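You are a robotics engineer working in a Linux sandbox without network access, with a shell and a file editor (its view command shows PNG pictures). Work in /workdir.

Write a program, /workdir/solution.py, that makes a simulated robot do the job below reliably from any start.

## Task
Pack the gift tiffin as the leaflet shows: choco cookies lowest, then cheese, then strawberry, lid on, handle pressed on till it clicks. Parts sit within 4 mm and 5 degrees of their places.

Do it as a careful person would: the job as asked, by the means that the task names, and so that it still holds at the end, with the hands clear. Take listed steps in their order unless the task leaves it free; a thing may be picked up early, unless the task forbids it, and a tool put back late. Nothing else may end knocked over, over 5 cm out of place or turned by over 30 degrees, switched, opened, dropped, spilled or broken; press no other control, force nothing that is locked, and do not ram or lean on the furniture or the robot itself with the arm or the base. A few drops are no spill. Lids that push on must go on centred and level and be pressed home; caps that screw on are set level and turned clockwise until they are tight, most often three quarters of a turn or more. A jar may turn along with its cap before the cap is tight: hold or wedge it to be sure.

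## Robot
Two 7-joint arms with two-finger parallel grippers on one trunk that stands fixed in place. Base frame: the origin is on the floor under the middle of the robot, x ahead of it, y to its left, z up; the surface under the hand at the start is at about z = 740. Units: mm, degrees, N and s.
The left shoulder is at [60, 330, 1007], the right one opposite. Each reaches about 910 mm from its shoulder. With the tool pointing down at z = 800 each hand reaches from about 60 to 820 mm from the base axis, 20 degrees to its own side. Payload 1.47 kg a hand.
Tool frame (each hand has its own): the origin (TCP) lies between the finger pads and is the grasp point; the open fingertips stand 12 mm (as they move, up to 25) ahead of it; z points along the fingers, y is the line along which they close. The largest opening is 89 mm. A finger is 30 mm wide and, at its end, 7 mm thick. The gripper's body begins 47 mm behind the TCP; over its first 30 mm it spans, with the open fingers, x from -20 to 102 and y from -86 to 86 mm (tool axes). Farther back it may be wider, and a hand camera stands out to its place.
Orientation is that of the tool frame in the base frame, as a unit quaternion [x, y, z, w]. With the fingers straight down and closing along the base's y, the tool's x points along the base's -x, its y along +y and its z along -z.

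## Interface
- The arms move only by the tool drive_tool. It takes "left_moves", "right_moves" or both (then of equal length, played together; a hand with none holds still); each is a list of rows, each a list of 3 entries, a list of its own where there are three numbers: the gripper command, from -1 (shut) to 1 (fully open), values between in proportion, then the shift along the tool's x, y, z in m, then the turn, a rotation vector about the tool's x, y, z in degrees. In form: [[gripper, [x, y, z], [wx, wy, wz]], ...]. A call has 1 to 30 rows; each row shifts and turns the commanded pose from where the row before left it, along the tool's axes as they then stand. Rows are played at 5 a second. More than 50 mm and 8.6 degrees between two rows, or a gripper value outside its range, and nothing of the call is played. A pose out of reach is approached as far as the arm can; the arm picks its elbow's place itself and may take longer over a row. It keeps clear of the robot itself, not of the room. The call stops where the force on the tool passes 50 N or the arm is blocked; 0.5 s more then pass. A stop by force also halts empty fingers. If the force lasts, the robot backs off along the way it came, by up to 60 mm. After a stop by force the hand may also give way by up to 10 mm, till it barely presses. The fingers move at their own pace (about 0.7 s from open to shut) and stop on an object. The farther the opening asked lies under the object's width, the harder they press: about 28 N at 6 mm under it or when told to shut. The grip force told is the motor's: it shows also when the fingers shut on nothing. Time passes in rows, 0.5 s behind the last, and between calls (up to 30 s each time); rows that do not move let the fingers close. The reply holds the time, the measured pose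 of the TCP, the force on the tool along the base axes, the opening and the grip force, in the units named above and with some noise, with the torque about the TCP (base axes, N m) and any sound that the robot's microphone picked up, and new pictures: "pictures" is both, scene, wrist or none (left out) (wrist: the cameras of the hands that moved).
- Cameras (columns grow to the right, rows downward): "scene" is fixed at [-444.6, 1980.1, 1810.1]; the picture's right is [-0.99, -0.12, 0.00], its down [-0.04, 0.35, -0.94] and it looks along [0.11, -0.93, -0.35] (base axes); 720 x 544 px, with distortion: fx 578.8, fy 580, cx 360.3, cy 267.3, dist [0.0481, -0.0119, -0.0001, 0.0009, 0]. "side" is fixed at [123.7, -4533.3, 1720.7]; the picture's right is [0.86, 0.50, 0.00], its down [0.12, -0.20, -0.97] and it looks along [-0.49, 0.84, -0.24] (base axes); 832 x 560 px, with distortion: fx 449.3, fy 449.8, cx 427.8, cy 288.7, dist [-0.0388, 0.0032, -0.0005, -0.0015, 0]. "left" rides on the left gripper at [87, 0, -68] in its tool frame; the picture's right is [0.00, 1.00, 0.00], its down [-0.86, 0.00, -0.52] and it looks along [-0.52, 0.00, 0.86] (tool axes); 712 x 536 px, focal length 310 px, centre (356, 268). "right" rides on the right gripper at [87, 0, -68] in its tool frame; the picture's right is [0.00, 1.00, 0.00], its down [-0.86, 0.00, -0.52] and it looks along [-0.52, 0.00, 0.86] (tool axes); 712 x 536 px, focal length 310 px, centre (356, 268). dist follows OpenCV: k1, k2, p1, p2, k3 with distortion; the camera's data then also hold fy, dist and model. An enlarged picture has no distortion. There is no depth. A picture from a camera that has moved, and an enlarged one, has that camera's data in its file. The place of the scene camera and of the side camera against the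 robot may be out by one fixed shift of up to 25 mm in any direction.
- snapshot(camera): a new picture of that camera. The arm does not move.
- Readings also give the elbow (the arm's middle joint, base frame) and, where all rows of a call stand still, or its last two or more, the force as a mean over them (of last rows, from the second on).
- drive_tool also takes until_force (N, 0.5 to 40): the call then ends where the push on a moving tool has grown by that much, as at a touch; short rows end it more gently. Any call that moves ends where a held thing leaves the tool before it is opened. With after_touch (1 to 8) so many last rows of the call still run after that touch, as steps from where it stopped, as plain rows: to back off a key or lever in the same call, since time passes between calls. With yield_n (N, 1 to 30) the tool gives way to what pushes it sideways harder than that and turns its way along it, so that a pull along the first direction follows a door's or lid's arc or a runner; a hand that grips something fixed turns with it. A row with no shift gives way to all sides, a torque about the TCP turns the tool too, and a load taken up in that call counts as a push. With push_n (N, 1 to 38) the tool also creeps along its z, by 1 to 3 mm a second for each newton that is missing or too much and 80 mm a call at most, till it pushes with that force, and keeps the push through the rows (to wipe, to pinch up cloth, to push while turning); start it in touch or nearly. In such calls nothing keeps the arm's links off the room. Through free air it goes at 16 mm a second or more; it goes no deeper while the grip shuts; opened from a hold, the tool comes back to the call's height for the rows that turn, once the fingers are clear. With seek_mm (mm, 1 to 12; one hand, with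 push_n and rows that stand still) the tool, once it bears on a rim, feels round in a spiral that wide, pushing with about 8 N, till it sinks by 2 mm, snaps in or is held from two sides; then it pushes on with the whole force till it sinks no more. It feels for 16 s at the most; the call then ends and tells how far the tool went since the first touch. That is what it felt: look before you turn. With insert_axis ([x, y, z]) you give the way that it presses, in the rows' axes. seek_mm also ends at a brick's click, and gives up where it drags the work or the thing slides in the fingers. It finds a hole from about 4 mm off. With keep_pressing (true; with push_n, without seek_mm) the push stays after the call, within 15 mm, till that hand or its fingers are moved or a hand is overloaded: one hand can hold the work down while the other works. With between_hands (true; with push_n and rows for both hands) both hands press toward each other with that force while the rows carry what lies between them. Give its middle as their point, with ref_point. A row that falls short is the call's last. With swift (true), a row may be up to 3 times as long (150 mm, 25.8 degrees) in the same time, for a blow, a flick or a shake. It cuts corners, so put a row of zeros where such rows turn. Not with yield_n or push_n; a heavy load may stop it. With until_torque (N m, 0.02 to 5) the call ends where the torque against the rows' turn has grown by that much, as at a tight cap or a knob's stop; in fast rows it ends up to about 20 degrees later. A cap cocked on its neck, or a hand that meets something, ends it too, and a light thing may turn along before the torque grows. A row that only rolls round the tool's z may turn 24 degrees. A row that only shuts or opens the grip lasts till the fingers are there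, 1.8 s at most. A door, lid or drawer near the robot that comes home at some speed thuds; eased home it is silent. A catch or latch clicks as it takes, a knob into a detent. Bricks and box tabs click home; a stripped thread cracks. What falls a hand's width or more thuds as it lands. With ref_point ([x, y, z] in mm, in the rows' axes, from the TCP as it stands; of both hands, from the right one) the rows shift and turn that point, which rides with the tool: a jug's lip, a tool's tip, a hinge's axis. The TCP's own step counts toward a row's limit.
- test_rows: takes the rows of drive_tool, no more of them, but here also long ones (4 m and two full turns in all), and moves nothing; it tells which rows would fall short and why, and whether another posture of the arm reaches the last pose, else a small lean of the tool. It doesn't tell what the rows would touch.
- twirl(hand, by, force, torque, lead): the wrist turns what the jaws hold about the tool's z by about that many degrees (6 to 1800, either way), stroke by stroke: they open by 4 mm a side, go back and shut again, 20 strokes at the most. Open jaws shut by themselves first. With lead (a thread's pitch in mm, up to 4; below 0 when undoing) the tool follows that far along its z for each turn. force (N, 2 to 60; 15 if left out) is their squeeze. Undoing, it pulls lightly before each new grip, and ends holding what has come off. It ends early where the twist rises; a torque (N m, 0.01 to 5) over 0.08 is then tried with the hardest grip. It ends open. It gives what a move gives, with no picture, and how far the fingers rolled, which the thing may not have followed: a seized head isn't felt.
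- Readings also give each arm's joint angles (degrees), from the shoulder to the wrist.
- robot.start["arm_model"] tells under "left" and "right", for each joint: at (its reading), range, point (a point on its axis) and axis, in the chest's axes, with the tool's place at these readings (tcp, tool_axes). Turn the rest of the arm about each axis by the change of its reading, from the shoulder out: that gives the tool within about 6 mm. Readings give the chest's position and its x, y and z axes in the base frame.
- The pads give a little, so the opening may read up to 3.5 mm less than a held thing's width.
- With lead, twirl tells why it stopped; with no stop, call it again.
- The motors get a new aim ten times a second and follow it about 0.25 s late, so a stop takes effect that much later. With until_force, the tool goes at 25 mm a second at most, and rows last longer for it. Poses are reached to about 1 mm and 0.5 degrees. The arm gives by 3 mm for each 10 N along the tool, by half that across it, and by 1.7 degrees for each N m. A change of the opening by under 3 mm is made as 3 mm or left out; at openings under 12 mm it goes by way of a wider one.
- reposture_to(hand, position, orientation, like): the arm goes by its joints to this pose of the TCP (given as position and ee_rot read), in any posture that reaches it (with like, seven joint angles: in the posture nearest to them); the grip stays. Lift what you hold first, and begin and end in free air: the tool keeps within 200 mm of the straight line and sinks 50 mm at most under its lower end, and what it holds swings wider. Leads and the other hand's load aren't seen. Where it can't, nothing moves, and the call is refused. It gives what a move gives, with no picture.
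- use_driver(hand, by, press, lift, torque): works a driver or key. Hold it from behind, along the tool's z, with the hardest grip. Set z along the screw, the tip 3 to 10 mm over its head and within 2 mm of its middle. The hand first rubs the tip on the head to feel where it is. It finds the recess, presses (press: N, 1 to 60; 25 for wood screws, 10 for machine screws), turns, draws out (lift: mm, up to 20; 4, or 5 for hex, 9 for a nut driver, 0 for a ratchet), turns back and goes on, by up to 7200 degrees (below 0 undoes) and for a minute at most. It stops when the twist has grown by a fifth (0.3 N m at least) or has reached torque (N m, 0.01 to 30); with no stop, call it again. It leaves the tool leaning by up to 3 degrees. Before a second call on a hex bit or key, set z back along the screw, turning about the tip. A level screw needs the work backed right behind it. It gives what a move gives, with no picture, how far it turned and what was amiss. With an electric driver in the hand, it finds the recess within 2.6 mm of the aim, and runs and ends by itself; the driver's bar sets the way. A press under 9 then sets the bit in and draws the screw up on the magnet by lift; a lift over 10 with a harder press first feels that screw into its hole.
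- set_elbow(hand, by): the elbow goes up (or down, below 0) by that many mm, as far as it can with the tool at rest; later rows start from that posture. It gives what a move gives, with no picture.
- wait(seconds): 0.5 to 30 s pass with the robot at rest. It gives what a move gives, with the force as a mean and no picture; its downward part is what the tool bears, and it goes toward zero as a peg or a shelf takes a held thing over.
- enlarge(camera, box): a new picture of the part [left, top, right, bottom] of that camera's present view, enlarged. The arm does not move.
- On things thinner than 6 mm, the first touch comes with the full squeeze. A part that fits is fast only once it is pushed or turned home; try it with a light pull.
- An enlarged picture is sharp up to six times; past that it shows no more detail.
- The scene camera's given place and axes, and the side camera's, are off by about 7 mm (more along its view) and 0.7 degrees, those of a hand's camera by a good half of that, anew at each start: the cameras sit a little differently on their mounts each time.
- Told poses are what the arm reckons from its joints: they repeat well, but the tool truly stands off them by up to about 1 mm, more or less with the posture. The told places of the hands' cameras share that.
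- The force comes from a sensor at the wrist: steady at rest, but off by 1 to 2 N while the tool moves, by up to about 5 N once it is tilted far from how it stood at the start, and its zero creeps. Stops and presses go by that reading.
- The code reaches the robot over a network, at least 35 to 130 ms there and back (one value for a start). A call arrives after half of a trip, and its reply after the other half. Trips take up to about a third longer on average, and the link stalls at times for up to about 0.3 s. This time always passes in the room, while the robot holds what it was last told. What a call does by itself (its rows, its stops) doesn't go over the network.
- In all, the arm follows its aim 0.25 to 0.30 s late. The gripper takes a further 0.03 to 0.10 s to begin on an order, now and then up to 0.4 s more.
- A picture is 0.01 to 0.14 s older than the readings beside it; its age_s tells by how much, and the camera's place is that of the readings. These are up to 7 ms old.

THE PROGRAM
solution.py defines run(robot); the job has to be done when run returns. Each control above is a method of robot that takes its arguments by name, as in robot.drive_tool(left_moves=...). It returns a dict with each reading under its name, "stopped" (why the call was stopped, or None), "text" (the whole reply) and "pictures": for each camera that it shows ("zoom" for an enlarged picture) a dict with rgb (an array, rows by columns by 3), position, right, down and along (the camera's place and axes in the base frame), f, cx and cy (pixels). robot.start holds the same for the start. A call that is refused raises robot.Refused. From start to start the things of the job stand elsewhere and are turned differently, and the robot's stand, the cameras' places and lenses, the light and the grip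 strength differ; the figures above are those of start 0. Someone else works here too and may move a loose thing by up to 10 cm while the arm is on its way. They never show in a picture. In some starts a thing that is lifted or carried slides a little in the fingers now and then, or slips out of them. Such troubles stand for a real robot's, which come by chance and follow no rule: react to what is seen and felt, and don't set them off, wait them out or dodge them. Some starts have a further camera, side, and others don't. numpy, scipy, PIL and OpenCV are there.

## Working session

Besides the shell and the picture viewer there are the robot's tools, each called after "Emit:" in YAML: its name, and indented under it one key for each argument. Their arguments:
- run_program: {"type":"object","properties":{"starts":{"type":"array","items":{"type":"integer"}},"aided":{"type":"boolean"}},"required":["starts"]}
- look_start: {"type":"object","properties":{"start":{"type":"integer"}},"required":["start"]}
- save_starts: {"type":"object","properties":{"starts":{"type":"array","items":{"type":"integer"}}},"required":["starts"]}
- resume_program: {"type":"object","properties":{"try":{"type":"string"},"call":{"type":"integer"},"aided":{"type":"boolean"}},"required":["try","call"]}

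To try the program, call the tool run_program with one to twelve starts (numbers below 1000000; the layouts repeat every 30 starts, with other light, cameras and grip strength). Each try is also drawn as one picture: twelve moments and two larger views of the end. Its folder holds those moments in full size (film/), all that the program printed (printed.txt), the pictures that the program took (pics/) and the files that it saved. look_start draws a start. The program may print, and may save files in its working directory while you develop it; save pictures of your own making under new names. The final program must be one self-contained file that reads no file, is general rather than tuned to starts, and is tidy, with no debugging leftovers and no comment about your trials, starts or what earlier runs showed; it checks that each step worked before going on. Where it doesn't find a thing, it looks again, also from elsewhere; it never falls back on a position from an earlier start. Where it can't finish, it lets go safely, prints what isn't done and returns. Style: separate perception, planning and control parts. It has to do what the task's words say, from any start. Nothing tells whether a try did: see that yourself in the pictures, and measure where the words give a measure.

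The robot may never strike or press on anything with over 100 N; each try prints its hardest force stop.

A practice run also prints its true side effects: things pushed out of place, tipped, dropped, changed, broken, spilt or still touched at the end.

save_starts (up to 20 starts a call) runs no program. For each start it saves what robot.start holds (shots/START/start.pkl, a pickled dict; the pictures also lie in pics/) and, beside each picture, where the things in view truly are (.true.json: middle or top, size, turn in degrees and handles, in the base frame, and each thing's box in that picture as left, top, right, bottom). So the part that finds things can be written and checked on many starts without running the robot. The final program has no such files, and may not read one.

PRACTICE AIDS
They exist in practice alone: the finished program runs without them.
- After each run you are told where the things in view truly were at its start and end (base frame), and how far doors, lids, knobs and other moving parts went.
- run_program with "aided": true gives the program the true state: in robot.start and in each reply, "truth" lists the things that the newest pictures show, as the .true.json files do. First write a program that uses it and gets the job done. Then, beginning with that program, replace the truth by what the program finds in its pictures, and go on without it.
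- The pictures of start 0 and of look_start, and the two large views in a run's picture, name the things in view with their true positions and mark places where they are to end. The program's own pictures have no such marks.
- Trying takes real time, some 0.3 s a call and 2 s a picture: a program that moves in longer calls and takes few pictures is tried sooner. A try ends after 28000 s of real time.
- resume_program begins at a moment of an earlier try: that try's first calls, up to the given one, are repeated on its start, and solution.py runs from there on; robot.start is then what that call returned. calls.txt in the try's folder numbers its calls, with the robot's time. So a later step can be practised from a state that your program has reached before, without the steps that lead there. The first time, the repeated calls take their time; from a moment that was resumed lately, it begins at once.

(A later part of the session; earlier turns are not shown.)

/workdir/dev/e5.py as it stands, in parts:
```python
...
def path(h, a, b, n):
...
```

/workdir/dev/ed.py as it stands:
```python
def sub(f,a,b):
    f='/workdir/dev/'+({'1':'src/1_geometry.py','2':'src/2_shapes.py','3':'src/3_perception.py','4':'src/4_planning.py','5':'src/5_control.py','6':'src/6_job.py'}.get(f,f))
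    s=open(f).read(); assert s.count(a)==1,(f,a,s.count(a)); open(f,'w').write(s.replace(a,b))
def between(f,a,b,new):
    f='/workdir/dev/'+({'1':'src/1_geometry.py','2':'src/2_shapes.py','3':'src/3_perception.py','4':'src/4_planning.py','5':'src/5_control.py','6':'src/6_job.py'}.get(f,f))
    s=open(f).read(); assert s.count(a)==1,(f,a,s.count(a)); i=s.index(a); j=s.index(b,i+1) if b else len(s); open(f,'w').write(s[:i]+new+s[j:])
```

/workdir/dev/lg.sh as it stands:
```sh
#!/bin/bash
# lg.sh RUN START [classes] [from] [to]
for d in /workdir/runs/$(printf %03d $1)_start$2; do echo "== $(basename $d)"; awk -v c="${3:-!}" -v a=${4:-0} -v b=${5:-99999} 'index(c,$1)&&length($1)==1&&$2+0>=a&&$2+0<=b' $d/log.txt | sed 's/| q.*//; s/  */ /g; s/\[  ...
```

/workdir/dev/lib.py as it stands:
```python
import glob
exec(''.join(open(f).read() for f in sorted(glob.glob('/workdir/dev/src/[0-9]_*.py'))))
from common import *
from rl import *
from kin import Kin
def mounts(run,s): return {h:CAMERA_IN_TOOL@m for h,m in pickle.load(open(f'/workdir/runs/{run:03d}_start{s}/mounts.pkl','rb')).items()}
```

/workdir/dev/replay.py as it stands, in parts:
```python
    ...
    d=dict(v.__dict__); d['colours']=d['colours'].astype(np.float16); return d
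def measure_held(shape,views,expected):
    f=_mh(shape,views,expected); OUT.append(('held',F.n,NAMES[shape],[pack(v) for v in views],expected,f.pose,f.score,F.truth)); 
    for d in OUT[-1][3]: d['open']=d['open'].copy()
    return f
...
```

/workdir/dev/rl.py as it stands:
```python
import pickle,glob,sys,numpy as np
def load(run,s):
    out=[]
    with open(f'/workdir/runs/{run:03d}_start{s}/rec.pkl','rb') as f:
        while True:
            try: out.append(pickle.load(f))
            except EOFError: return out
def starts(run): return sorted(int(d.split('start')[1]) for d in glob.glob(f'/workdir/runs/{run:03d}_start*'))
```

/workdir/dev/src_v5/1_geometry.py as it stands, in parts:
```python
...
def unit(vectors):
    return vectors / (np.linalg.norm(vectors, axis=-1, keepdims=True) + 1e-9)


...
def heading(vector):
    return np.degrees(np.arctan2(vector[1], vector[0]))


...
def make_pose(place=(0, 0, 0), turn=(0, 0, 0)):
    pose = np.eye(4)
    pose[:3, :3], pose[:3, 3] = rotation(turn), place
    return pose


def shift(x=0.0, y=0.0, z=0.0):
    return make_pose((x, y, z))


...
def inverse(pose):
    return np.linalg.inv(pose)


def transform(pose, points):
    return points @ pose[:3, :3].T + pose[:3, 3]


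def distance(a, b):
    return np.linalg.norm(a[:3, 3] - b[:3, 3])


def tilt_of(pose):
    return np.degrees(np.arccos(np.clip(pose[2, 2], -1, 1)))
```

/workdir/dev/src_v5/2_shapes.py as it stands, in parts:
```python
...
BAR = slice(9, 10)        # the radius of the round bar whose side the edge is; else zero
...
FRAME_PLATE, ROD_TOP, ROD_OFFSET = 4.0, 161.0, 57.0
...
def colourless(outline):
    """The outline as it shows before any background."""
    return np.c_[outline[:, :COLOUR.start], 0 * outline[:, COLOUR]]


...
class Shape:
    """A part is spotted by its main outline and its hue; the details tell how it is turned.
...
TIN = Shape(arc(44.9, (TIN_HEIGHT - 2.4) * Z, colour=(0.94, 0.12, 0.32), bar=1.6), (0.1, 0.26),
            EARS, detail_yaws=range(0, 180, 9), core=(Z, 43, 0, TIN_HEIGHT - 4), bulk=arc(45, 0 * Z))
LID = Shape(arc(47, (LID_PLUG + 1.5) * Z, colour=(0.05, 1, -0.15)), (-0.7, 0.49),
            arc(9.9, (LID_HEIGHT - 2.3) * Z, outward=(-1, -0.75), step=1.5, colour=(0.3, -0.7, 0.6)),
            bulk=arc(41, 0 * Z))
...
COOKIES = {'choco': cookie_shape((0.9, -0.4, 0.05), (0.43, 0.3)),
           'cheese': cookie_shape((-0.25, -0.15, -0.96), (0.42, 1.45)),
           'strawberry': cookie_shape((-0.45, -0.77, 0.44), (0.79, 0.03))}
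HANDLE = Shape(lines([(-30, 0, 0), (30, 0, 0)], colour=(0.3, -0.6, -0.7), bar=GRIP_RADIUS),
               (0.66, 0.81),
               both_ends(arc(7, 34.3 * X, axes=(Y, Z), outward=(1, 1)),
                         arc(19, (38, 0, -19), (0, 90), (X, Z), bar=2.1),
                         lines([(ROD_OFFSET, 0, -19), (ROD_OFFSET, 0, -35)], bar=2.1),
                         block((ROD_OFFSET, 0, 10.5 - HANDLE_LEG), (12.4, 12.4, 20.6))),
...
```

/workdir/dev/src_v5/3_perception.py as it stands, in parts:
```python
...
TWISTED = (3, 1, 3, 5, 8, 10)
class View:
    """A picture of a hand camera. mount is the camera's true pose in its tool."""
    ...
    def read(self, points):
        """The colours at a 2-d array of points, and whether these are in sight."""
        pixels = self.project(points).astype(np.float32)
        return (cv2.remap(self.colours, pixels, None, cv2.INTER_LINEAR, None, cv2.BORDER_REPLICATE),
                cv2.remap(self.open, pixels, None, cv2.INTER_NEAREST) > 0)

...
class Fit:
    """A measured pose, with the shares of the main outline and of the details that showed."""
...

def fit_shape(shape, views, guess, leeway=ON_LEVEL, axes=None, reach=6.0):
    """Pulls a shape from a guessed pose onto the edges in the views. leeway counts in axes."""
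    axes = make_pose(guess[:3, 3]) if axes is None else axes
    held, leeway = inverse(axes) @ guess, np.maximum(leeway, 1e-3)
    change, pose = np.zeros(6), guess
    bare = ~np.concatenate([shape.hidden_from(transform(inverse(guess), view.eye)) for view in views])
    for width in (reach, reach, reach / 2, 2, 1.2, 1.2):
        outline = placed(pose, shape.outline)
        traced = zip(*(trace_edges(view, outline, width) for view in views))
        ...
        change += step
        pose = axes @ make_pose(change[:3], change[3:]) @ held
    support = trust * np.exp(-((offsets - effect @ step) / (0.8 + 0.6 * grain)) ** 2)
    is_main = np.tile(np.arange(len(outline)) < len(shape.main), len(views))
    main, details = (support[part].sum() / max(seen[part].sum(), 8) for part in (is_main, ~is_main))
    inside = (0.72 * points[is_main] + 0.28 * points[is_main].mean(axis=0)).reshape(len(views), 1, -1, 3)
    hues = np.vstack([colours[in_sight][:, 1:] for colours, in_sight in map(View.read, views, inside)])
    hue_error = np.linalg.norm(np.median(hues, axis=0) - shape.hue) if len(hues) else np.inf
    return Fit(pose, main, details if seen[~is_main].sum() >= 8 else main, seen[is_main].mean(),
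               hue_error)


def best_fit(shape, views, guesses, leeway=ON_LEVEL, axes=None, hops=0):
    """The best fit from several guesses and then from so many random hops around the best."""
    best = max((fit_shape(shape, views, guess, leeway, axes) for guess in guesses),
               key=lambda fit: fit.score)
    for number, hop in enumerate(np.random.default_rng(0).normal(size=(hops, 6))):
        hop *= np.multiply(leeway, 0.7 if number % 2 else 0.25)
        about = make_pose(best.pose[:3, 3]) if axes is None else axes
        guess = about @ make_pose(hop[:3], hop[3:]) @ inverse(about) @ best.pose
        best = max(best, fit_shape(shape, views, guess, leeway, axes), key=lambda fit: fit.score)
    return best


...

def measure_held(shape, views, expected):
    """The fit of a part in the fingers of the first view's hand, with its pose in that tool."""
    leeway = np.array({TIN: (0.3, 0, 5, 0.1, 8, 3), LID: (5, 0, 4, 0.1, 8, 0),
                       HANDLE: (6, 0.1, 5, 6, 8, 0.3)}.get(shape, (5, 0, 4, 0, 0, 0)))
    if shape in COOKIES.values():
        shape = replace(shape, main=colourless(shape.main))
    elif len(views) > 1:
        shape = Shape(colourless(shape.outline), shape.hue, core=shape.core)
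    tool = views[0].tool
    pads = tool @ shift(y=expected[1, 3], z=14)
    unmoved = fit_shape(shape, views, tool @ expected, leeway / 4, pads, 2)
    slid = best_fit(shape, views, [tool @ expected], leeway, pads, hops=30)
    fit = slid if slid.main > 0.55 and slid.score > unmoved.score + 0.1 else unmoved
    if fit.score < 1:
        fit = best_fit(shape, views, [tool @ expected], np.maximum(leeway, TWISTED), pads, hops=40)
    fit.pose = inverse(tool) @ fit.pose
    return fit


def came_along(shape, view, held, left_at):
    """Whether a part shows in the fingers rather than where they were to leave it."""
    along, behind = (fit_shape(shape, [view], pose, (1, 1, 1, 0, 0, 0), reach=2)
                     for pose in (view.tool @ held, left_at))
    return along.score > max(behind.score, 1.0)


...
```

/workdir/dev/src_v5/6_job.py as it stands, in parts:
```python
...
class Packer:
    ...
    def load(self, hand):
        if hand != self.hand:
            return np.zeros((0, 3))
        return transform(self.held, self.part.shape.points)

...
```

```bash
cd /workdir/dev; cat > cases.py <<'E'
import os
os.environ['OMP_NUM_THREADS']='1'; os.environ['OPENBLAS_NUM_THREADS']='1'
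from lib import *
cv2.setNumThreads(1)
np.set_printoptions(suppress=True,precision=1,linewidth=200)
def unpack(d):
    v=View.__new__(View); v.__dict__.update(d); v.colours=v.colours.astype(np.float32); return v
def cases(kind,files=None):
    for f in files or sorted(glob.glob('/tmp/cases/*.pkl')):
        for c in pickle.load(open(f,'rb')):
            if c[0]==kind: yield (os.path.basename(f)[:-4],c[1],c[2],eval(c[2]),[unpack(d) for d in c[3]],*c[4:])
E
python - <<'E'
from ed import *
between('3','def measure_held','def came_along','''def measure_held(shape, views, expected):
    """The fit of a part in the fingers of the first view's hand, with its pose in that tool."""
    leeway = np.array({TIN: (0.3, 0, 5, 0.1, 8, 3), LID: (5, 0, 4, 0.1, 8, 0),
                       HANDLE: (6, 0.1, 5, 6, 8, 0.3)}.get(shape, (5, 0, 4, 0, 0, 0)))
    slides = range(0, 26 if shape is TIN else 11, 5)
    if shape in COOKIES.values():
        shape = replace(shape, main=colourless(shape.main))
    elif len(views) > 1:
        shape = Shape(colourless(shape.outline), shape.hue, core=shape.core)
    tool = views[0].tool
    pads = tool @ shift(y=expected[1, 3], z=14)
    guesses = [tool @ shift(z=slide) @ expected for slide in slides]
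    unmoved = fit_shape(shape, views, guesses[0], leeway / 4, pads, 2)
    slid = best_fit(shape, views, guesses, leeway, pads, hops=30)
    fit = slid if slid.main > 0.55 and slid.score > unmoved.score + 0.1 else unmoved
    if fit.score < 1:
        fit = best_fit(shape, views, guesses, np.maximum(leeway, TWISTED), pads, hops=40)
    fit.pose = inverse(tool) @ fit.pose
    return fit


''')
E
cat > t_held.py <<'E'
from cases import *
from multiprocessing import Pool
def one(f):
    rng=np.random.default_rng(1); out=[]
    for name,n,sn,shape,views,exp,pose,score,truth in cases('held',[f]):
        g=measure_held(shape,views,exp)
        mid=lambda p: transform(p,shape.middle)
        d=np.linalg.norm(mid(g.pose)-mid(pose))
        if d>1: print(name,n,sn,'differs',mid(g.pose)-mid(pose),'%.2f -> %.2f'%(score,g.score))
        true=g.pose; pads=shift(y=true[1,3],z=14)
        for k in range(2):
            s=rng.uniform(0,23 if shape is TIN else 12); a=rng.normal()*(0 if 'COOK' in sn else 4)
            e=pads@make_pose((0,0,-s),a*Y)@inverse(pads)@true
            h=measure_held(shape,views,e); d=np.linalg.norm(mid(h.pose)-mid(true)); t=tilt_of(inverse(h.pose)@true)
            out.append((sn[:4],d,t))
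            if d>2 or t>3: print(name,n,sn,len(views),'slide %.0f %.0f'%(s,a),'err',mid(h.pose)-mid(true),'%.1f'%t,'%.2f vs %.2f'%(h.score,g.score))
    return out
with Pool(2) as p: out=sum(p.map(one,sorted(glob.glob('/tmp/cases/*.pkl')),1),[])
for k in set(o[0] for o in out):
    a=np.array([o[1:] for o in out if o[0]==k]); print(k,len(a),np.percentile(a,(50,90,99,100),axis=0).T)
E
time python t_held.py
```

```text
LID 48 [[0.1 0.4 0.8 0.9]
 [0.2 0.7 1.7 2. ]]
HAND 82 [[ 0.2  0.8  3.4  7.1]
 [ 0.2  1.2  5.7 13.1]]
COOK 144 [[0.5 1.  1.7 1.9]
 [0.  0.  0.  0. ]]
TIN 172 [[ 0.2  0.4 26.5 26.6]
 [ 0.3  0.7 25.  25.2]]
real	1m48.572s
user	3m27.322s
sys	0m1.418s
```

```bash
cd /workdir/dev; time python -u t_held.py
```

```text
25_89 244 HANDLE differs [ 0.3 -0.4 -1.8] 1.80 -> 1.70
25_89 244 HANDLE 1 slide 9 -4 err [-0.1  0.2  2.5] 4.0 1.79 vs 1.70
25_93 49 TIN differs [-7.9 -3.5 26.6] 1.34 -> 1.87
25_93 53 TIN 1 slide 8 -1 err [-1.9 -0.3  4.4] 7.7 1.34 vs 1.17
25_93 53 TIN 1 slide 7 2 err [-1.9 -0.3  4.4] 7.6 1.34 vs 1.17
25_93 58 TIN 1 slide 3 -1 err [ 0.9 -0.  -1.8] 2.2 1.18 vs 1.17
25_93 58 TIN 1 slide 5 -1 err [ 1.3 -0.  -3. ] 3.2 1.12 vs 1.17
25_93 60 TIN 1 slide 17 -1 err [-7.4 -3.5 25.3] 25.2 1.88 vs 1.18
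25_93 60 TIN 1 slide 11 4 err [-7.4 -3.5 25.3] 25.2 1.88 vs 1.18
25_93 65 TIN 1 slide 22 -8 err [-7.4 -3.5 25.1] 24.8 1.88 vs 1.17
25_93 65 TIN 1 slide 12 -2 err [-7.4 -3.5 25.1] 24.8 1.88 vs 1.17
25_93 70 TIN 1 slide 3 -4 err [ 1.1 -0.  -1.9] 3.1 1.16 vs 1.17
25_93 300 HANDLE 1 slide 4 2 err [ 0.5 -0.4 -2.1] 1.3 1.85 vs 1.79
25_93 300 HANDLE 1 slide 2 -6 err [ 0.5 -0.4 -2.2] 0.9 1.85 vs 1.79
25_98 288 HANDLE 2 slide 5 3 err [ 0.8 -0.4 -7. ] 13.1 1.65 vs 1.27
25_98 291 HANDLE differs [-0.3  0.2 -4.3] 1.33 -> 1.59
HAND 82 [[ 0.2  0.8  3.4  7.1]
 [ 0.2  1.2  5.7 13.1]]
TIN 172 [[ 0.2  0.4 26.5 26.6]
 [ 0.3  0.7 25.  25.2]]
COOK 144 [[0.5 1.  1.7 1.9]
 [0.  0.  0.  0. ]]
LID 48 [[0.1 0.4 0.8 0.9]
 [0.2 0.7 1.7 2. ]]
real	1m48.222s
user	3m25.460s
sys	0m1.492s
```

```bash
cd /workdir/dev; ./lg.sh 25 98 '!>+' 235 330
```

```text
== 025_start98
+ 238 held carrying 0.94 0.82 vis 0.60 hue 0.11 slid [-1.4 0. 0.7] [-0.8 -1. 0.] ERR [-0.5 -1.3 0.8] yaw -0.1 tilt 109.4/104
> 238 hand_over
! 241 held carrying 0.94 0.86 vis 0.60 hue 0.10 slid [0.4 1. -0.4] [8.5 -1.1 0.3] ERR [0.5 0.4 -0.2] yaw -0.2 tilt 59.7/59
> 248 seat
+ 253 held carrying 0.80 0.80 vis 0.45 hue 0.69 slid [0.3 -0. 0.1] [1.3 0.3 -0.] ERR [-0.4 -0.1 -0.5] yaw -0.2 tilt 1.1/1
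+ 253 fit line_up frame 0.96 0.76 vis 0.67 hue 0.05 moved [-0.2 -0.2 -0.] ERR [0. -0.6 0.5] yaw -0.2 tilt 0.0/0
+ 257 t562 drive l n25 [554.9 257.1 959.7] e [-0.3 0.6 7.2] 0.7 F [-0.2 -0.1 0.8] w 17.6 28.1 TOUCH 
+ 271 fit follow frame 0.79 0.51 vis 1.00 hue 0.22 moved [-0.2 -0.9 0.] ERR [0.1 -1.3 0.5] yaw -0.5 tilt 0.0/0
! 271 locate carrier True follow [556.1 266.7 740.] moved 1 ERR [0.1 -1.3 0.5] yaw -9.7 tilt 0.0/0
+ 271 fit measure_rods 1 0.66 0.66 vis 1.00 hue 0.07 moved [1.1 0.2 -0.] ERR [1.2 -1.1 0.5] yaw -10.2 tilt 0.0/0
+ 271 best locate_in_seat carrying 0.96 0.88 vis 1.00 hue 0.04 moved [-1.3 0.5 -0.3] tilt 0.1 ERR [-1. -0.7 -1.8] yaw 0.1 tilt 0.1/0
> 271 pick handle left
+ 273 fit follow carrying 0.77 0.83 vis 1.00 hue 0.03 moved [1.2 0.8 0.2] ERR [-0. -0. -1.6] yaw -0.1 tilt 0.6/0
+ 275 fit follow carrying 0.73 0.82 vis 1.00 hue 0.04 moved [-0.1 0.2 0.] ERR [-0.2 0.2 -1.6] yaw 0.2 tilt 0.8/0
! 279 held carrying 0.64 0.75 vis 0.17 hue 0.09 slid [-5. -0. 6.4] [1.6 -7.6 0.1] ERR [1.6 9.6 -8.2] yaw 0.0 tilt 6.8/1
> 279 seat
+ 281 fit follow frame 0.91 0.43 vis 0.92 hue 0.12 moved [-1.3 0.2 0.] ERR [-0.1 -1. 0.5] yaw -8.1 tilt 0.0/0
! 281 locate carrier True follow [555.9 267.1 740.] moved 1 ERR [-0.1 -0.9 0.5] yaw -0.7 tilt 0.0/0
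+ 283 fit measure_rods 2 0.96 0.96 vis 0.62 hue 0.04 moved [0.1 0.7 -0.] ERR [0. -0.2 0.5] yaw -0.3 tilt 0.0/0
! 288 held carrying 0.64 0.64 vis 0.49 hue 0.63 slid [6.6 -0. -1.6] [-0.2 -4.2 0.5] ERR [-0.4 -4.6 -7.] yaw -0.9 tilt 4.2/10
+ 288 fit line_up frame 0.96 0.83 vis 0.64 hue 0.12 moved [1.4 -1.2 -0.] ERR [1.4 -1.5 0.5] yaw -0.1 tilt 0.0/0
! 291 held carrying 0.67 0.67 vis 0.49 hue 0.70 slid [-0.3 0.4 -2.1] [-4.4 7.2 -1.2] ERR [-0.3 1.1 -4.5] yaw -0.4 tilt 8.7/14
+ 291 fit line_up frame 0.92 0.74 vis 0.64 hue 0.02 moved [0.2 -0.2 -0.] ERR [0.2 -0.5 0.5] yaw 0.1 tilt 0.0/0
! 294 held carrying 0.79 0.79 vis 0.50 hue 0.64 slid [-0.2 -0.3 2.5] [-4.5 3.1 -0.1] ERR [0.1 0. -0.4] yaw 0.4 tilt 5.3/6
+ 294 fit line_up frame 0.93 0.83 vis 0.70 hue 0.14 moved [1.3 -1. 0.] ERR [1.3 -1.2 0.5] yaw -0.3 tilt 0.0/0
+ 297 held carrying 0.78 0.78 vis 0.51 hue 0.67 slid [-0.2 -0. 0.1] [0. 0.1 -0.] ERR [-0.3 0.2 -0.8] yaw -0.2 tilt 0.0/1
+ 297 fit line_up frame 0.91 0.80 vis 0.77 hue 0.15 moved [1.1 -0.9 0.] ERR [1.2 -1.1 0.5] yaw -0.5 tilt 0.0/0
+ 301 t639 drive l n25 [558.6 266.1 964.5] e [1.5 0.1 7.1] 0.2 F [0.2 -0.4 1.5] w 17.6 28.3 TOUCH 
+ 314 fit follow frame 0.76 0.60 vis 1.00 hue 0.18 moved [1.5 -0.8 0.] ERR [1.6 -1. 0.5] yaw -0.3 tilt 0.0/0
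+ 314 fit measure_rods 1 0.59 0.59 vis 1.00 hue 0.13 moved [0.6 -1.4 -0.] ERR [2.1 -2.4 0.5] yaw -0.5 tilt 0.0/0
+ 314 best locate_in_seat carrying 0.96 0.84 vis 1.00 hue 0.14 moved [-1.6 1.7 -0.3] tilt 0.2 ERR [0.5 -0.6 -1.8] yaw -0.2 tilt 0.2/0
! 314 push_home handle
+ 317 t670 drive l n27 [556.5 267.3 979.4] e [-0. -0. 8.2] 0.3 F [-0.6 -0.4 1.] w 0.0 22.8 TOUCH 
! 324 t679 drive l n3 [556.2 267.5 978.1] e [2. 0.3 12.7] 1.0 F [-2.2 0.3 17.7] w 0.0 21.8 heard: snap 
+ 328 fit follow frame 0.77 0.56 vis 1.00 hue 0.19 moved [-2. 1. 0.] ERR [0.2 -1.4 0.5] yaw 1.0 tilt 0.0/0
+ 328 fit measure_rods 1 0.70 0.70 vis 1.00 hue 0.11 moved [2.1 0.5 -0.] ERR [2.2 -0.9 0.5] yaw 0.4 tilt 0.0/0
+ 328 best locate_in_seat carrying 0.97 0.89 vis 1.00 hue 0.07 moved [-2.6 0.5 -1.2] tilt 0.3 ERR [-0.3 -0.5 -1.7] yaw -0.2 tilt 0.3/0
> 328 recover handle
+ 329 t686 wait l n0 [575.6 328. 1056.6] e [-0.1 -0.4 -0.2] 0.3 F [-0.2 -0.2 0.] w 0.0 22.9 
```

```bash
cd /workdir/dev; cat > t_rods.py <<'E'
from cases import *
from multiprocessing import Pool
import time
def new_rods(shape, views, pose):
    bars = Shape(shape.details[shape.details[:, BAR][:, 0] > 0], shape.hue, core=shape.core)
    fits = [fit_shape(bars, views, pose @ make_pose((x, y, 0), yaw * Z), (1, 1, 0, 0, 0, 1), reach=2)
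            for x, y, yaw in itertools.product((-2, 0, 2), repeat=3)]
    return max(fits, key=lambda fit: fit.main - 0.01 * distance(fit.pose, pose))
def one(f):
    rng=np.random.default_rng(1); out=[]
    for name,n,sn,shape,views,guess,pose,score,truth in cases('rods',[f]):
        if len(views)<2: continue
        t=[t for t in truth if 'frame' in t['name']][0]
        T=make_pose((*t['centre'][:2],740),t['yaw']*Z)
        err=lambda p: np.r_[(p-T)[:2,3],(heading(p[:,0])-t['yaw']+90)%180-90]
        t0=time.time(); g=new_rods(shape,views,guess); t0=time.time()-t0
        row=[sn,g.main,np.abs(err(g.pose)).max(),t0]
        if g.main<0.8 or row[2]>1.3: print(name,n,sn,'%.2f'%g.main,err(g.pose),'old %.2f'%(score/2),err(pose))
        for k in range(2):
            e=rng.uniform(-1,1,3)*(3,3,3); h=new_rods(shape,views,g.pose@make_pose((*e[:2],0),e[2]*Z))
            if np.abs(err(h.pose)-err(g.pose)).max()>0.6: print('  ',name,n,sn,'from',e,'%.2f/%.2f'%(h.main,g.main),err(h.pose),err(g.pose))
        e=unit(rng.normal(size=2))*rng.uniform(8,30); row.append(new_rods(shape,views,g.pose@shift(*e)).main)
        out.append(row)
    return out
with Pool(2) as p: out=sum(p.map(one,sorted(glob.glob('/tmp/cases/*.pkl')),1),[])
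np.set_printoptions(precision=2)
for k in sorted(set(o[0] for o in out)):
    a=np.array([o[1:] for o in out if o[0]==k]); print(k,len(a),*np.percentile(a,(0,10,50,90,100),axis=0).T)
E
time python -u t_rods.py
```

```text
25_89 75 STACKS[0] 0.91 [-1.3 -0.3 -0.6] old 0.91 [-1.3 -0.3 -0.6]
25_90 25 FRAME 0.82 [0.  2.3 0.2] old 0.82 [0.  2.3 0.2]
   25_90 25 FRAME from [ 0.1  2.7 -2.1] 0.82/0.82 [-1.9 -0.1  0.1] [0.  2.3 0.2]
   25_90 25 FRAME from [ 2.7 -1.1 -0.5] 0.83/0.82 [-1.9 -0.1  0. ] [0.  2.3 0.2]
25_90 51 STACKS[0] 0.80 [0.4 1.4 0.5] old 0.80 [0.5 1.5 0.4]
   25_91 51 STACKS[0] from [-2.8  1.5  0.2] 0.85/0.85 [-1.7 -0.5 -1.2] [-0.5 -1.  -1. ]
   25_90 51 STACKS[0] from [-1.   1.7 -1.2] 0.83/0.80 [-1.1 -0.7  0.5] [0.4 1.4 0.5]
   25_91 51 STACKS[0] from [-1.   1.7 -1.2] 0.85/0.85 [-1.7 -0.5 -1.2] [-0.5 -1.  -1. ]
25_90 79 STACKS[0] 0.79 [ 1.3  2.3 -0.3] old 0.79 [ 1.3  2.3 -0.3]
   25_90 79 STACKS[0] from [-1.3 -0.1  2.9] 0.78/0.79 [0.9 1.6 0.1] [ 1.3  2.3 -0.3]
25_90 104 STACKS[1] 0.85 [0.5 1.8 0.7] old 0.84 [0.5 1.9 0.6]
25_90 129 STACKS[1] 0.85 [-1.9 -0.9  0.3] old 0.81 [0.  1.7 0.3]
25_90 154 STACKS[2] 0.85 [0.1 1.4 0.9] old 0.85 [0.1 1.4 0.9]
   25_91 152 STACKS[2] from [-2.1  1.9  1.1] 0.88/0.88 [-1.4 -0.3 -0.5] [-0.8 -0.7  0.1]
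25_90 183 STACKS[2] 0.86 [0.  1.7 0.8] old 0.85 [0.1 1.7 0.8]
25_90 221 LIDDED_STACK 0.85 [0.2 1.5 0.8] old 0.77 [ 1.4  1.7 -0.6]
   25_98 134 STACKS[1] from [-2.8  0.2 -0.2] 0.87/0.86 [-0.7 -0.8 -0.6] [ 0.5 -1.   0.6]
   25_98 283 LIDDED_STACK from [ 2.4 -0.5  0.5] 0.96/0.96 [ 1.6  0.9 -0.3] [ 0.2 -0.2 -0.2]
FRAME 13 [0.82 0.87 0.91 0.95 0.95] [0.1  0.25 0.51 1.01 2.31] [0.16 0.16 0.17 0.18 0.19] [0.3  0.34 0.35 0.45 0.49]
LIDDED_STACK 13 [0.85 0.89 0.95 0.97 0.97] [0.23 0.33 0.53 1.08 1.46] [0.14 0.14 0.15 0.15 0.15] [0.18 0.21 0.29 0.39 0.43]
STACKS[0] 24 [0.79 0.85 0.9  0.96 0.97] [0.14 0.24 0.37 1.29 2.29] [0.14 0.14 0.15 0.15 0.16] [0.21 0.23 0.35 0.47 0.52]
STACKS[1] 24 [0.85 0.85 0.91 0.96 0.97] [0.25 0.29 0.47 1.   1.94] [0.14 0.15 0.15 0.16 0.16] [0.15 0.2  0.36 0.5  0.52]
STACKS[2] 24 [0.85 0.87 0.92 0.96 0.97] [0.32 0.35 0.54 1.16 1.69] [0.14 0.14 0.15 0.16 0.18] [0.2  0.27 0.35 0.48 0.59]
real	0m31.678s
user	1m0.207s
sys	0m1.362s
```

```bash
cd /workdir/dev; cat > t_rods2.py <<'E'
from cases import *
from multiprocessing import Pool
import time
def new_rods(shape, views, pose, lee=1):
    bars = Shape(shape.details[shape.details[:, BAR][:, 0] > 0], shape.hue, core=shape.core)
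    fits = [fit_shape(bars, views, pose @ make_pose((x, y, 0), yaw * Z), (lee, lee, 0, 0, 0, lee), reach=2)
            for x, y, yaw in itertools.product((-2, 0, 2), repeat=3)]
    return max(fits, key=lambda fit: fit.main - 0.01 * distance(fit.pose, pose))
def one(f):
    rng=np.random.default_rng(1); out=[]
    for name,n,sn,shape,views,guess,pose,score,truth in cases('rods',[f]):
        if len(views)<2: continue
        t=[t for t in truth if 'frame' in t['name']][0]
        T=make_pose((*t['centre'][:2],740),t['yaw']*Z)
        err=lambda p: np.r_[(p-T)[:2,3],(heading(p[:,0])-t['yaw']+90)%180-90]
        g=new_rods(shape,views,guess)
        a,b=[new_rods(shape,[v],guess) for v in views]
        m=(err(a.pose)+err(b.pose))/2
        if np.abs(m).max()>1.2 or np.abs(err(a.pose)-err(b.pose)).max()>2.2: print(name,n,sn,'%.2f'%g.main,err(g.pose),'| %.2f'%a.main,err(a.pose),'%.2f'%b.main,err(b.pose),'mean',m, 'az',[round(heading((v.eye-T[:3,3])@T[:3,:3])) for v in views])
        out.append([sn,np.linalg.norm(err(g.pose)[:2]),np.linalg.norm(m[:2]),abs(err(g.pose)[2]),abs(m[2]),min(a.main,b.main)])
    return out
with Pool(2) as p: out=sum(p.map(one,sorted(glob.glob('/tmp/cases/*.pkl')),1),[])
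np.set_printoptions(precision=2)
for k in sorted(set(o[0] for o in out)):
    a=np.array([o[1:] for o in out if o[0]==k]); print(k,len(a),*np.percentile(a,(0,50,90,100),axis=0).T)
E
time python -u t_rods2.py; python - <<'E'
import pickle,numpy as np
from scipy.spatial.transform import Rotation as R
np.set_printoptions(precision=2,suppress=True)
for s in range(88,100):
    m=pickle.load(open(f'/workdir/runs/025_start{s}/mounts.pkl','rb'))['left']; print(s,m[:3,3],R.from_matrix(m[:3,:3]).as_rotvec(degrees=True))
E
```

```text
25_89 50 STACKS[0] 0.86 [-1.2 -0.4 -0.6] | 0.93 [-1.5  0.5  0.4] 0.90 [-0.9 -0.7 -0.1] mean [-1.2 -0.1  0.1] az [-91, 78]
25_89 75 STACKS[0] 0.91 [-1.3 -0.3 -0.6] | 0.93 [-1.2  0.4  0.3] 0.92 [-2.  -1.7  1.5] mean [-1.6 -0.7  0.9] az [-93, 78]
25_88 106 STACKS[1] 0.88 [ 0.5 -0.1  1. ] | 0.95 [ 1.3 -1.5 -1.7] 0.98 [ 0.4 -0.   0.7] mean [ 0.8 -0.8 -0.5] az [92, -88]
25_89 160 STACKS[2] 0.89 [-0.5 -1.2 -0.9] | 0.96 [-0.7  0.2  0.8] 0.95 [-0.5 -2.2  0.5] mean [-0.6 -1.   0.7] az [-94, 80]
25_88 157 STACKS[2] 0.87 [ 0.3 -0.9 -0.2] | 0.95 [ 1.4 -1.4 -1.6] 0.92 [ 1.5 -0.5  1.5] mean [ 1.4 -0.9 -0.1] az [91, -87]
25_89 185 STACKS[2] 0.91 [-0.4 -1.1 -0.7] | 0.92 [-1.  -2.3 -2.3] 0.95 [-0.7 -2.3  1.1] mean [-0.8 -2.3 -0.6] az [-96, 81]
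25_89 226 LIDDED_STACK 0.93 [-0.3 -1.1  0.2] | 0.91 [-0.2  0.9  2.8] 0.99 [-0.2 -1.1  0.2] mean [-0.2 -0.1  1.5] az [-93, 80]
25_88 221 LIDDED_STACK 0.89 [ 0.6 -1.  -0.5] | 0.96 [ 1.1 -1.3 -1.2] 0.91 [ 1.4 -0.3  1. ] mean [ 1.2 -0.8 -0.1] az [92, -88]
25_90 25 FRAME 0.82 [0.  2.3 0.2] | 0.91 [ 1.6  2.5 -1.7] 0.93 [-1.9 -0.1  0. ] mean [-0.1  1.2 -0.8] az [-91, 93]
25_90 51 STACKS[0] 0.80 [0.4 1.4 0.5] | 0.91 [ 1.4  1.7 -0.5] 0.90 [-0.  -0.6  1.8] mean [0.7 0.5 0.6] az [-87, 93]
25_91 51 STACKS[0] 0.85 [-0.5 -1.  -1. ] | 0.94 [-1.9 -1.9  1. ] 0.96 [-1.3 -0.4 -0.8] mean [-1.6 -1.1  0.1] az [96, -89]
25_90 79 STACKS[0] 0.79 [ 1.3  2.3 -0.3] | 0.91 [ 2.3  1.9 -1.6] 0.93 [ 0.1 -1.   1.6] mean [1.2 0.4 0. ] az [-87, 93]
25_90 129 STACKS[1] 0.85 [-1.9 -0.9  0.3] | 0.93 [ 0.8  2.1 -0.6] 0.94 [-0.9 -0.8  1.6] mean [-0.   0.6  0.5] az [-85, 92]
25_90 154 STACKS[2] 0.85 [0.1 1.4 0.9] | 0.93 [ 1.2  1.7 -0.4] 0.86 [-0.3 -0.5  2.1] mean [0.4 0.6 0.9] az [-85, 94]
25_90 183 STACKS[2] 0.86 [0.  1.7 0.8] | 0.94 [ 1.   1.8 -0.3] 0.86 [-0.5 -0.5  2.2] mean [0.2 0.6 1. ] az [-88, 94]
25_90 221 LIDDED_STACK 0.85 [0.2 1.5 0.8] | 0.95 [ 1.5  1.8 -0.8] 0.89 [-0.7 -1.   1.7] mean [0.4 0.4 0.5] az [-86, 94]
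25_94 21 FRAME 0.95 [-0.3  0.2 -0.1] | 0.98 [-0.4  0.1 -0.3] 0.95 [-0.9 -1.6  2. ] mean [-0.6 -0.8  0.9] az [93, -88]
25_94 124 STACKS[1] 0.93 [-0.3  0.3  0.2] | 0.89 [-0.2  0.8 -0.2] 0.97 [0.1 1.6 1.7] mean [-0.1  1.2  0.7] az [-86, 93]
25_96 131 STACKS[1] 0.96 [ 0.3  0.6 -0.1] | 0.97 [0.4 1.2 0.7] 0.96 [-0.5 -1.2  2.4] mean [-0.1  0.   1.6] az [90, -102]
25_98 21 FRAME 0.87 [-0.1 -0.5 -0.2] | 0.94 [-0.6 -0.8 -0.5] 0.95 [ 0.3 -1.7  1.2] mean [-0.2 -1.3  0.3] az [-85, 97]
25_97 179 STACKS[2] 0.94 [-0.3 -0.1  0.5] | 0.95 [-0.2  0.5  1.2] 0.96 [-1.1 -0.8  1.8] mean [-0.6 -0.2  1.5] az [-92, 62]
25_98 226 LIDDED_STACK 0.90 [ 0.2 -0.5  0. ] | 0.94 [-0.5  0.7  1.2] 0.97 [ 0.2 -1.5  1.2] mean [-0.1 -0.4  1.2] az [-83, 97]
25_99 128 STACKS[1] 0.93 [-0.3 -0.4 -0.5] | 0.96 [-0.3 -0.9 -1.1] 0.93 [-0.3 -1.5  0.9] mean [-0.3 -1.2 -0.1] az [-88, 95]
25_99 154 STACKS[2] 0.91 [-0.2 -0.4 -0.4] | 0.97 [-0.2  1.   1. ] 0.97 [-0.2 -1.4  0.9] mean [-0.2 -0.2  0.9] az [-87, 94]
FRAME 13 [0.13 0.55 1.26 2.31] [0.05 0.67 1.2  1.26] [0.   0.23 0.32 0.69] [0.01 0.28 0.82 0.88] [0.9  0.93 0.95 0.95]
LIDDED_STACK 13 [0.12 0.58 1.16 1.47] [0.22 0.56 1.01 1.48] [0.02 0.23 0.42 0.79] [0.05 0.46 1.14 1.48] [0.89 0.94 0.96 0.97]
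STACKS[0] 24 [0.03 0.41 1.35 2.62] [0.14 0.66 1.26 2.  ] [0.02 0.25 0.72 1.  ] [0.01 0.43 0.81 0.9 ] [0.87 0.93 0.96 0.97]
STACKS[1] 24 [0.06 0.5  1.1  2.14] [0.08 0.73 1.19 1.33] [0.03 0.3  0.65 0.98] [0.03 0.44 0.93 1.57] [0.87 0.94 0.96 0.98]
STACKS[2] 24 [0.23 0.58 1.25 1.69] [0.16 0.73 1.16 2.49] [0.05 0.34 0.75 0.94] [0.01 0.51 0.97 1.54] [0.86 0.94 0.96 0.97]
88 [-1.05  1.04  1.13] [ 0.16 -0.51  0.19]
89 [-1.69 -4.15 -5.5 ] [ 0.    0.1  -0.37]
90 [-2.17  4.99  1.82] [-0.47 -0.47  0.12]
91 [-0.17  3.    4.45] [0.24 0.18 0.24]
92 [ 3.22  1.47 10.15] [ 0.36  0.04 -0.23]
93 [ 0.7  -0.14  1.17] [ 0.    0.27 -0.37]
94 [2.79 3.14 6.17] [ 0.26 -0.3   0.36]
95 [ 2.91 -4.43 -1.52] [-0.19 -0.1   0.12]
96 [-2.55 -1.4  -3.53] [ 0.05 -0.06 -0.45]
97 [-3.62 -2.69 -8.99] [ 0.3   0.36 -0.29]
98 [-3.37  3.62  7.53] [-0.12  0.59  0.12]
99 [2.13 3.08 7.56] [ 0.21 -0.37  0.38]
real	0m18.794s
user	0m34.865s
sys	0m1.196s
```

```bash
cd /workdir/dev; cat > t_rods3.py <<'E'
from cases import *
import lib, inspect
src=open('src/3_perception.py').read(); src=src[src.index('def fit_shape'):src.index('def best_fit')]
src=src.replace("    return Fit(pose","    global INFO; INFO=weighted @ effect + np.diag(leeway ** -2.0)\n    return Fit(pose")
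exec(src)
from multiprocessing import Pool
def new_rods(shape, views, pose, lee=1):
    bars = Shape(shape.details[shape.details[:, BAR][:, 0] > 0], shape.hue, core=shape.core)
    fits=[]
    for x, y, yaw in itertools.product((-2, 0, 2), repeat=3):
        f=fit_shape(bars, views, pose @ make_pose((x, y, 0), yaw * Z), (lee, lee, 0, 0, 0, lee), reach=2); f.info=INFO[np.ix_([0,1,5],[0,1,5])]; fits.append(f)
    return max(fits, key=lambda fit: fit.main - 0.01 * distance(fit.pose, pose))
def trimmed(shape,views,pose):
    bars = Shape(shape.details[shape.details[:, BAR][:, 0] > 0], shape.hue, core=shape.core)
    fits=[]
    for trim in itertools.product((-1.4,-0.7,0,0.7,1.4),repeat=2):
        vs=[copy(v) for v in views]
        for v in vs: v.pose=v.tool@shift(*trim)@inverse(v.tool)@v.pose
        for g in itertools.product((-1.5,0,1.5),repeat=2):
            f=fit_shape(bars,vs,pose@shift(*g),(1,1,0,0,0,1),reach=2); f.trim=np.array(trim); fits.append(f)
    return max(fits,key=lambda f:f.main-0.01*np.linalg.norm(f.trim))
def one(f):
    rng=np.random.default_rng(1); out=[]
    for name,n,sn,shape,views,guess,pose,score,truth in cases('rods',[f]):
        if len(views)<2: continue
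        t=[t for t in truth if 'frame' in t['name']][0]
        T=make_pose((*t['centre'][:2],740),t['yaw']*Z)
        err=lambda p: np.r_[(p-T)[:2,3],(heading(p[:,0])-t['yaw']+90)%180-90]
        g=new_rods(shape,views,guess)
        a,b=[new_rods(shape,[v],g.pose) for v in views]
        m=np.linalg.solve(a.info+b.info,a.info@err(a.pose)+b.info@err(b.pose))
        h=trimmed(shape,views,g.pose)
        if max(np.abs(m).max(),np.abs(err(g.pose)).max(),np.abs(err(h.pose)).max())>1.2: print(name,n,sn,'%.2f'%g.main,err(g.pose),'| info',m,'| trim %.2f'%h.main,err(h.pose),h.trim)
        out.append([sn,*[np.linalg.norm(e[:2]) for e in (err(g.pose),m,err(h.pose))],*[abs(e[2]) for e in (err(g.pose),m,err(h.pose))]])
    return out
with Pool(2) as p: out=sum(p.map(one,sorted(glob.glob('/tmp/cases/*.pkl')),1),[])
np.set_printoptions(precision=2)
a=np.array([o[1:] for o in out]); print(*np.percentile(a,(50,90,97,100),axis=0).T,sep='\n')
E
time python -u t_rods3.py
```

```text
25_89 50 STACKS[0] 0.86 [-1.2 -0.4 -0.6] | info [-1.2 -0.3 -0.5] | trim 0.91 [-1.1 -0.3 -1.2] [ 0.  -0.7]
25_89 75 STACKS[0] 0.91 [-1.3 -0.3 -0.6] | info [-1.4 -0.3 -0.6] | trim 0.93 [-1.4 -0.3  0.7] [0.7 0.7]
25_89 160 STACKS[2] 0.89 [-0.5 -1.2 -0.9] | info [-0.5 -1.2 -0.8] | trim 0.93 [-0.5 -1.2 -0.2] [0.7 0. ]
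25_89 226 LIDDED_STACK 0.93 [-0.3 -1.1  0.2] | info [-0.4 -1.1  0.3] | trim 0.94 [-0.4 -1.   1.4] [0.7 0.7]
25_90 25 FRAME 0.82 [0.  2.3 0.2] | info [-0.9  1.2  1.3] | trim 0.89 [-0.9  1.2  1.1] [-0.7  0.7]
25_90 51 STACKS[0] 0.80 [0.4 1.4 0.5] | info [-0.4  0.4  1.5] | trim 0.91 [-0.4  0.4  1.4] [-0.7  0.7]
25_90 79 STACKS[0] 0.79 [ 1.3  2.3 -0.3] | info [-0.1  0.1  1.4] | trim 0.91 [-0.2  0.2  0.7] [-1.4  0.7]
25_90 104 STACKS[1] 0.85 [0.5 1.8 0.7] | info [-0.3  0.8  1.6] | trim 0.96 [-0.2  0.8  0.4] [-1.4  0. ]
25_90 129 STACKS[1] 0.85 [-1.9 -0.9  0.3] | info [-1.   0.3  1.5] | trim 0.93 [-1.   0.4  0.9] [-1.4  0.7]
25_90 154 STACKS[2] 0.85 [0.1 1.4 0.9] | info [-0.6  0.3  2. ] | trim 0.94 [-0.7  0.3  0.7] [-1.4  0. ]
25_90 183 STACKS[2] 0.86 [0.  1.7 0.8] | info [-0.9  0.5  1.9] | trim 0.91 [-0.8  0.4  0.7] [-1.4  0. ]
25_90 221 LIDDED_STACK 0.85 [0.2 1.5 0.8] | info [-0.8  0.3  1.9] | trim 0.91 [-0.7  0.2  1.1] [-1.4  0.7]
25_92 49 STACKS[0] 0.90 [-0.2  0.1 -0.1] | info [-0.3  0.1 -0.1] | trim 0.94 [-0.2  0.1 -1.6] [-1.4 -0.7]
25_92 74 STACKS[0] 0.90 [-0.3  0.  -0. ] | info [-0.4  0.1  0. ] | trim 0.93 [-0.4  0.  -1.6] [-1.4 -0.7]
25_93 166 STACKS[1] 0.91 [-0.2 -0.2 -0.1] | info [-0.2 -0.2 -0.1] | trim 0.92 [-0.2 -0.2 -1.2] [-0.7 -0.7]
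25_97 22 FRAME 0.91 [-0.4  0.5 -0. ] | info [-0.5  0.6  0. ] | trim 0.93 [-0.5  0.6  1.3] [0.7 0.7]
25_99 78 STACKS[0] 0.91 [-0.3 -0.  -0.3] | info [-0.3  0.1 -0.2] | trim 0.93 [-0.3  0.1 -1.3] [-0.7 -0.7]
25_99 154 STACKS[2] 0.91 [-0.2 -0.4 -0.4] | info [-0.2 -0.3 -0.3] | trim 0.97 [-0.2 -0.3  1.3] [1.4 0.7]
[0.55 1.31 1.92 2.62]
[0.5  1.06 1.32 1.51]
[0.51 1.06 1.37 1.5 ]
[0.25 0.69 0.89 1.  ]
[0.24 0.65 1.6  1.95]
[0.44 1.13 1.41 1.61]
real	1m19.315s
user	2m35.351s
sys	0m1.058s
```

```bash
cd /workdir/dev; cat > t_rods4.py <<'E'
from cases import *
from multiprocessing import Pool
def fit_rods(shape, views, pose, sides):
    rows = shape.details[shape.details[:, BAR][:, 0] > 0]
    bars = Shape(rows[np.isin(np.sign(rows[:, 0]), sides)], shape.hue, core=shape.core)
    fits = [fit_shape(bars, views, pose @ shift(*guess), (1, 1, 0, 0, 0, 0), reach=2)
            for guess in itertools.product(range(-4, 5, 2), repeat=2)]
    return max(fits, key=lambda fit: fit.main - 0.015 * distance(fit.pose, pose))
def new_rods(shape, views, pose):
    fits = [fit_rods(shape, views, pose, side) for side in (1, -1)]
    a, b = transform(fits[0].pose, ROD_OFFSET * X), transform(fits[1].pose, -ROD_OFFSET * X)
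    f=replace(min(fits,key=lambda f:f.main),pose=make_pose((a + b) / 2, heading(a - b) * Z)); f.span=np.linalg.norm(a-b)-114
    return f
def one(f):
    rng=np.random.default_rng(1); out=[]
    for name,n,sn,shape,views,guess,pose,score,truth in cases('rods',[f]):
        if len(views)<2: continue
        t=[t for t in truth if 'frame' in t['name']][0]
        T=make_pose((*t['centre'][:2],740),t['yaw']*Z)
        err=lambda p: np.r_[(p-T)[:2,3],(heading(p[:,0])-t['yaw']+90)%180-90]
        g=new_rods(shape,views,guess)
        row=[sn,g.main,np.linalg.norm(err(g.pose)[:2]),abs(err(g.pose)[2]),g.span]
        if g.main<0.8 or max(row[2:4])>1.4: print(name,n,sn,'%.2f'%g.main,err(g.pose),'%.1f'%g.span,'old %.2f'%(score/2),err(pose))
        for k in range(2):
            e=rng.uniform(-1,1,3)*(3,3,3); h=new_rods(shape,views,g.pose@make_pose((*e[:2],0),e[2]*Z))
            if np.abs(err(h.pose)-err(g.pose)).max()>0.6: print('  ',name,n,sn,'from',e,'%.2f/%.2f'%(h.main,g.main),err(h.pose),'%.1f'%h.span,err(g.pose))
        e=unit(rng.normal(size=2))*rng.uniform(10,30); row.append(new_rods(shape,views,g.pose@shift(*e)).main)
        out.append(row)
    return out
with Pool(2) as p: out=sum(p.map(one,sorted(glob.glob('/tmp/cases/*.pkl')),1),[])
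np.set_printoptions(precision=2)
for k in sorted(set(o[0] for o in out)):
    a=np.array([o[1:] for o in out if o[0]==k]); print(k,len(a),*np.percentile(a,(0,10,50,90,100),axis=0).T)
E
time python -u t_rods4.py
```

```text
25_90 25 FRAME 0.89 [-0.9  1.2  1.3] 2.1 old 0.82 [0.  2.3 0.2]
25_90 51 STACKS[0] 0.88 [-0.4  0.3  1.5] 1.7 old 0.80 [0.5 1.5 0.4]
25_90 79 STACKS[0] 0.90 [-0.1  0.2  1.5] 2.3 old 0.79 [ 1.3  2.3 -0.3]
25_90 104 STACKS[1] 0.91 [-0.2  0.8  1.6] 1.7 old 0.84 [0.5 1.9 0.6]
25_90 129 STACKS[1] 0.88 [-0.9  0.4  1.6] 2.3 old 0.81 [0.  1.7 0.3]
   25_90 154 STACKS[2] from [0.1 0.1 1.5] 0.82/0.81 [-0.5  0.2  2. ] 1.4 [0.1 1.3 0.9]
25_90 183 STACKS[2] 0.85 [0.  1.7 0.7] -0.2 old 0.85 [0.1 1.7 0.8]
   25_90 183 STACKS[2] from [ 2.2  2.3 -0.2] 0.82/0.85 [-1.7 -0.7  0.9] 0.1 [0.  1.7 0.7]
25_90 221 LIDDED_STACK 0.82 [0.1 1.4 0.8] 0.3 old 0.77 [ 1.4  1.7 -0.6]
   25_90 221 LIDDED_STACK from [ 1.3  2.  -1.3] 0.83/0.82 [-0.7  0.3 -0.3] -1.4 [0.1 1.4 0.8]
   25_98 283 LIDDED_STACK from [ 2.4 -0.5  0.5] 0.94/0.95 [ 1.6  0.9 -0.4] 0.3 [-0.2 -0.5 -0.5]
FRAME 13 [0.87 0.87 0.91 0.96 0.96] [0.12 0.19 0.56 1.24 1.5 ] [0.01 0.05 0.25 0.55 1.26] [-0.86 -0.71 -0.07  0.63  2.05] [0.18 0.32 0.36 0.45 0.47]
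LIDDED_STACK 13 [0.82 0.9  0.93 0.97 0.97] [0.15 0.41 0.61 1.19 1.42] [0.01 0.03 0.24 0.51 0.76] [-1.14 -0.78  0.09  0.49  0.63] [0.09 0.12 0.22 0.32 0.37]
STACKS[0] 24 [0.84 0.88 0.92 0.96 0.96] [0.02 0.25 0.39 1.25 1.37] [0.   0.06 0.24 0.65 1.52] [-0.95 -0.86 -0.12  0.62  2.27] [0.12 0.23 0.33 0.46 0.55]
STACKS[1] 24 [0.87 0.88 0.93 0.96 0.97] [0.02 0.22 0.44 1.   1.07] [0.02 0.07 0.23 0.47 1.65] [-1.04 -0.75 -0.17  0.79  2.32] [0.07 0.09 0.2  0.38 0.47]
STACKS[2] 24 [0.81 0.9  0.94 0.96 0.97] [0.18 0.26 0.5  1.26 1.68] [0.   0.05 0.29 0.7  0.87] [-0.95 -0.75 -0.18  0.19  0.57] [0.08 0.11 0.22 0.34 0.64]
real	0m45.764s
user	1m28.753s
sys	0m1.230s
```

```bash
cd /workdir/dev; cat /workdir/runs/*/log.txt | grep -o 'heard: [a-z ,]*' | sort | uniq -c; cat offs.py; for d in /workdir/runs/02[0-5]_*; do [ -f $d/log.txt ] && awk '/held lid/{f=1} f&&/TOUCH/{print $0; exit}' $d/log.txt | sed 's/| q.*//; s/  */ /g; s/\[ /[/g; s/ \]/]/g' | awk '{printf "%s ", $9}'; done; echo; python offs.py 25
```

```text
      1 heard: crash 
     78 heard: snap 
     23 heard: thud 
      1 heard: thud, thud 
from rl import *
np.set_printoptions(precision=1,suppress=True,linewidth=170)
A={}
for run in map(int,sys.argv[1:]):
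  for s in starts(run):
    R=load(run,s); last={}
    for name,k,rep in R:
        if isinstance(rep,dict) and rep.get('truth'):
            T=rep['truth']; F=[t for t in T if 'frame' in t['name']]
            if not F: continue
            f=np.array(F[0]['centre'])
            for t in T:
                d=np.array(t['centre'])-f
                if np.hypot(*d[:2])<8 and 'frame' not in t['name']:
                    n=t['name'].split()[0] if 'cookie' in t['name'] else t['name'].split()[1]
                    if n=='tin':
                        z=t['centre'][2]
                        if z>855: continue
                        n+=str(int(round((z-767)/42)))
                    last[n]=d[:2]
    for n,d in last.items(): A.setdefault(n,[]).append((*d,run,s))
for n,v in A.items():
    v=np.array(v); r=np.hypot(v[:,0],v[:,1]); print(n,len(v),'mean',v[:,:2].mean(0),'sd',v[:,:2].std(0),'worst',[(round(float(r[i]),1),'%d_%d'%tuple(v[i,2:])) for i in np.argsort(-r)[:5]])
910.] 911.7] 910.7] 910.6] 910.6] 911.3] 911.8] 909.8] 783.1] 910.3] 911.7] 782.9] 910.5] 910.7] 910.] 910.8] 911.3] 911.7] 913.9] 913.9] 914.1] 913.1] 911.1] 911.2] 910.8] 911.5] 910.8] 911.1] 912.4] 911.4] 911.5] 909.5] 910.2] 911.3] 
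tin0 12 mean [ 0.4 -0.5] sd [0.5 0.5] worst [(1.4, '25_98'), (1.0, '25_88'), (1.0, '25_91'), (1.0, '25_90'), (1.0, '25_95')]
choco 12 mean [ 0.1 -0.2] sd [1.  0.7] worst [(2.2, '25_88'), (2.0, '25_92'), (1.4, '25_91'), (1.4, '25_90'), (1.4, '25_98')]
tin1 12 mean [ 0.9 -0.2] sd [0.3 0.6] worst [(1.4, '25_94'), (1.4, '25_96'), (1.4, '25_98'), (1.0, '25_88'), (1.0, '25_91')]
cheese 12 mean [ 0.1 -0.2] sd [1.1 0.8] worst [(3.2, '25_90'), (2.2, '25_88'), (1.4, '25_93'), (1.4, '25_92'), (1.4, '25_95')]
tin2 12 mean [ 0.6 -0.4] sd [0.5 0.5] worst [(1.4, '25_88'), (1.4, '25_98'), (1.0, '25_90'), (1.0, '25_89'), (1.0, '25_93')]
strawberry 12 mean [0.1 0.2] sd [0.5 1. ] worst [(2.0, '25_93'), (2.0, '25_98'), (1.4, '25_91'), (1.4, '25_88'), (1.0, '25_92')]
lid 12 mean [ 0.6 -0.4] sd [1. 1.] worst [(3.2, '25_99'), (3.0, '25_90'), (1.4, '25_96'), (1.4, '25_89'), (1.4, '25_98')]
handle 12 mean [0. 0.] sd [0. 0.] worst [(0.0, '25_88'), (0.0, '25_89'), (0.0, '25_90'), (0.0, '25_91'), (0.0, '25_92')]
```

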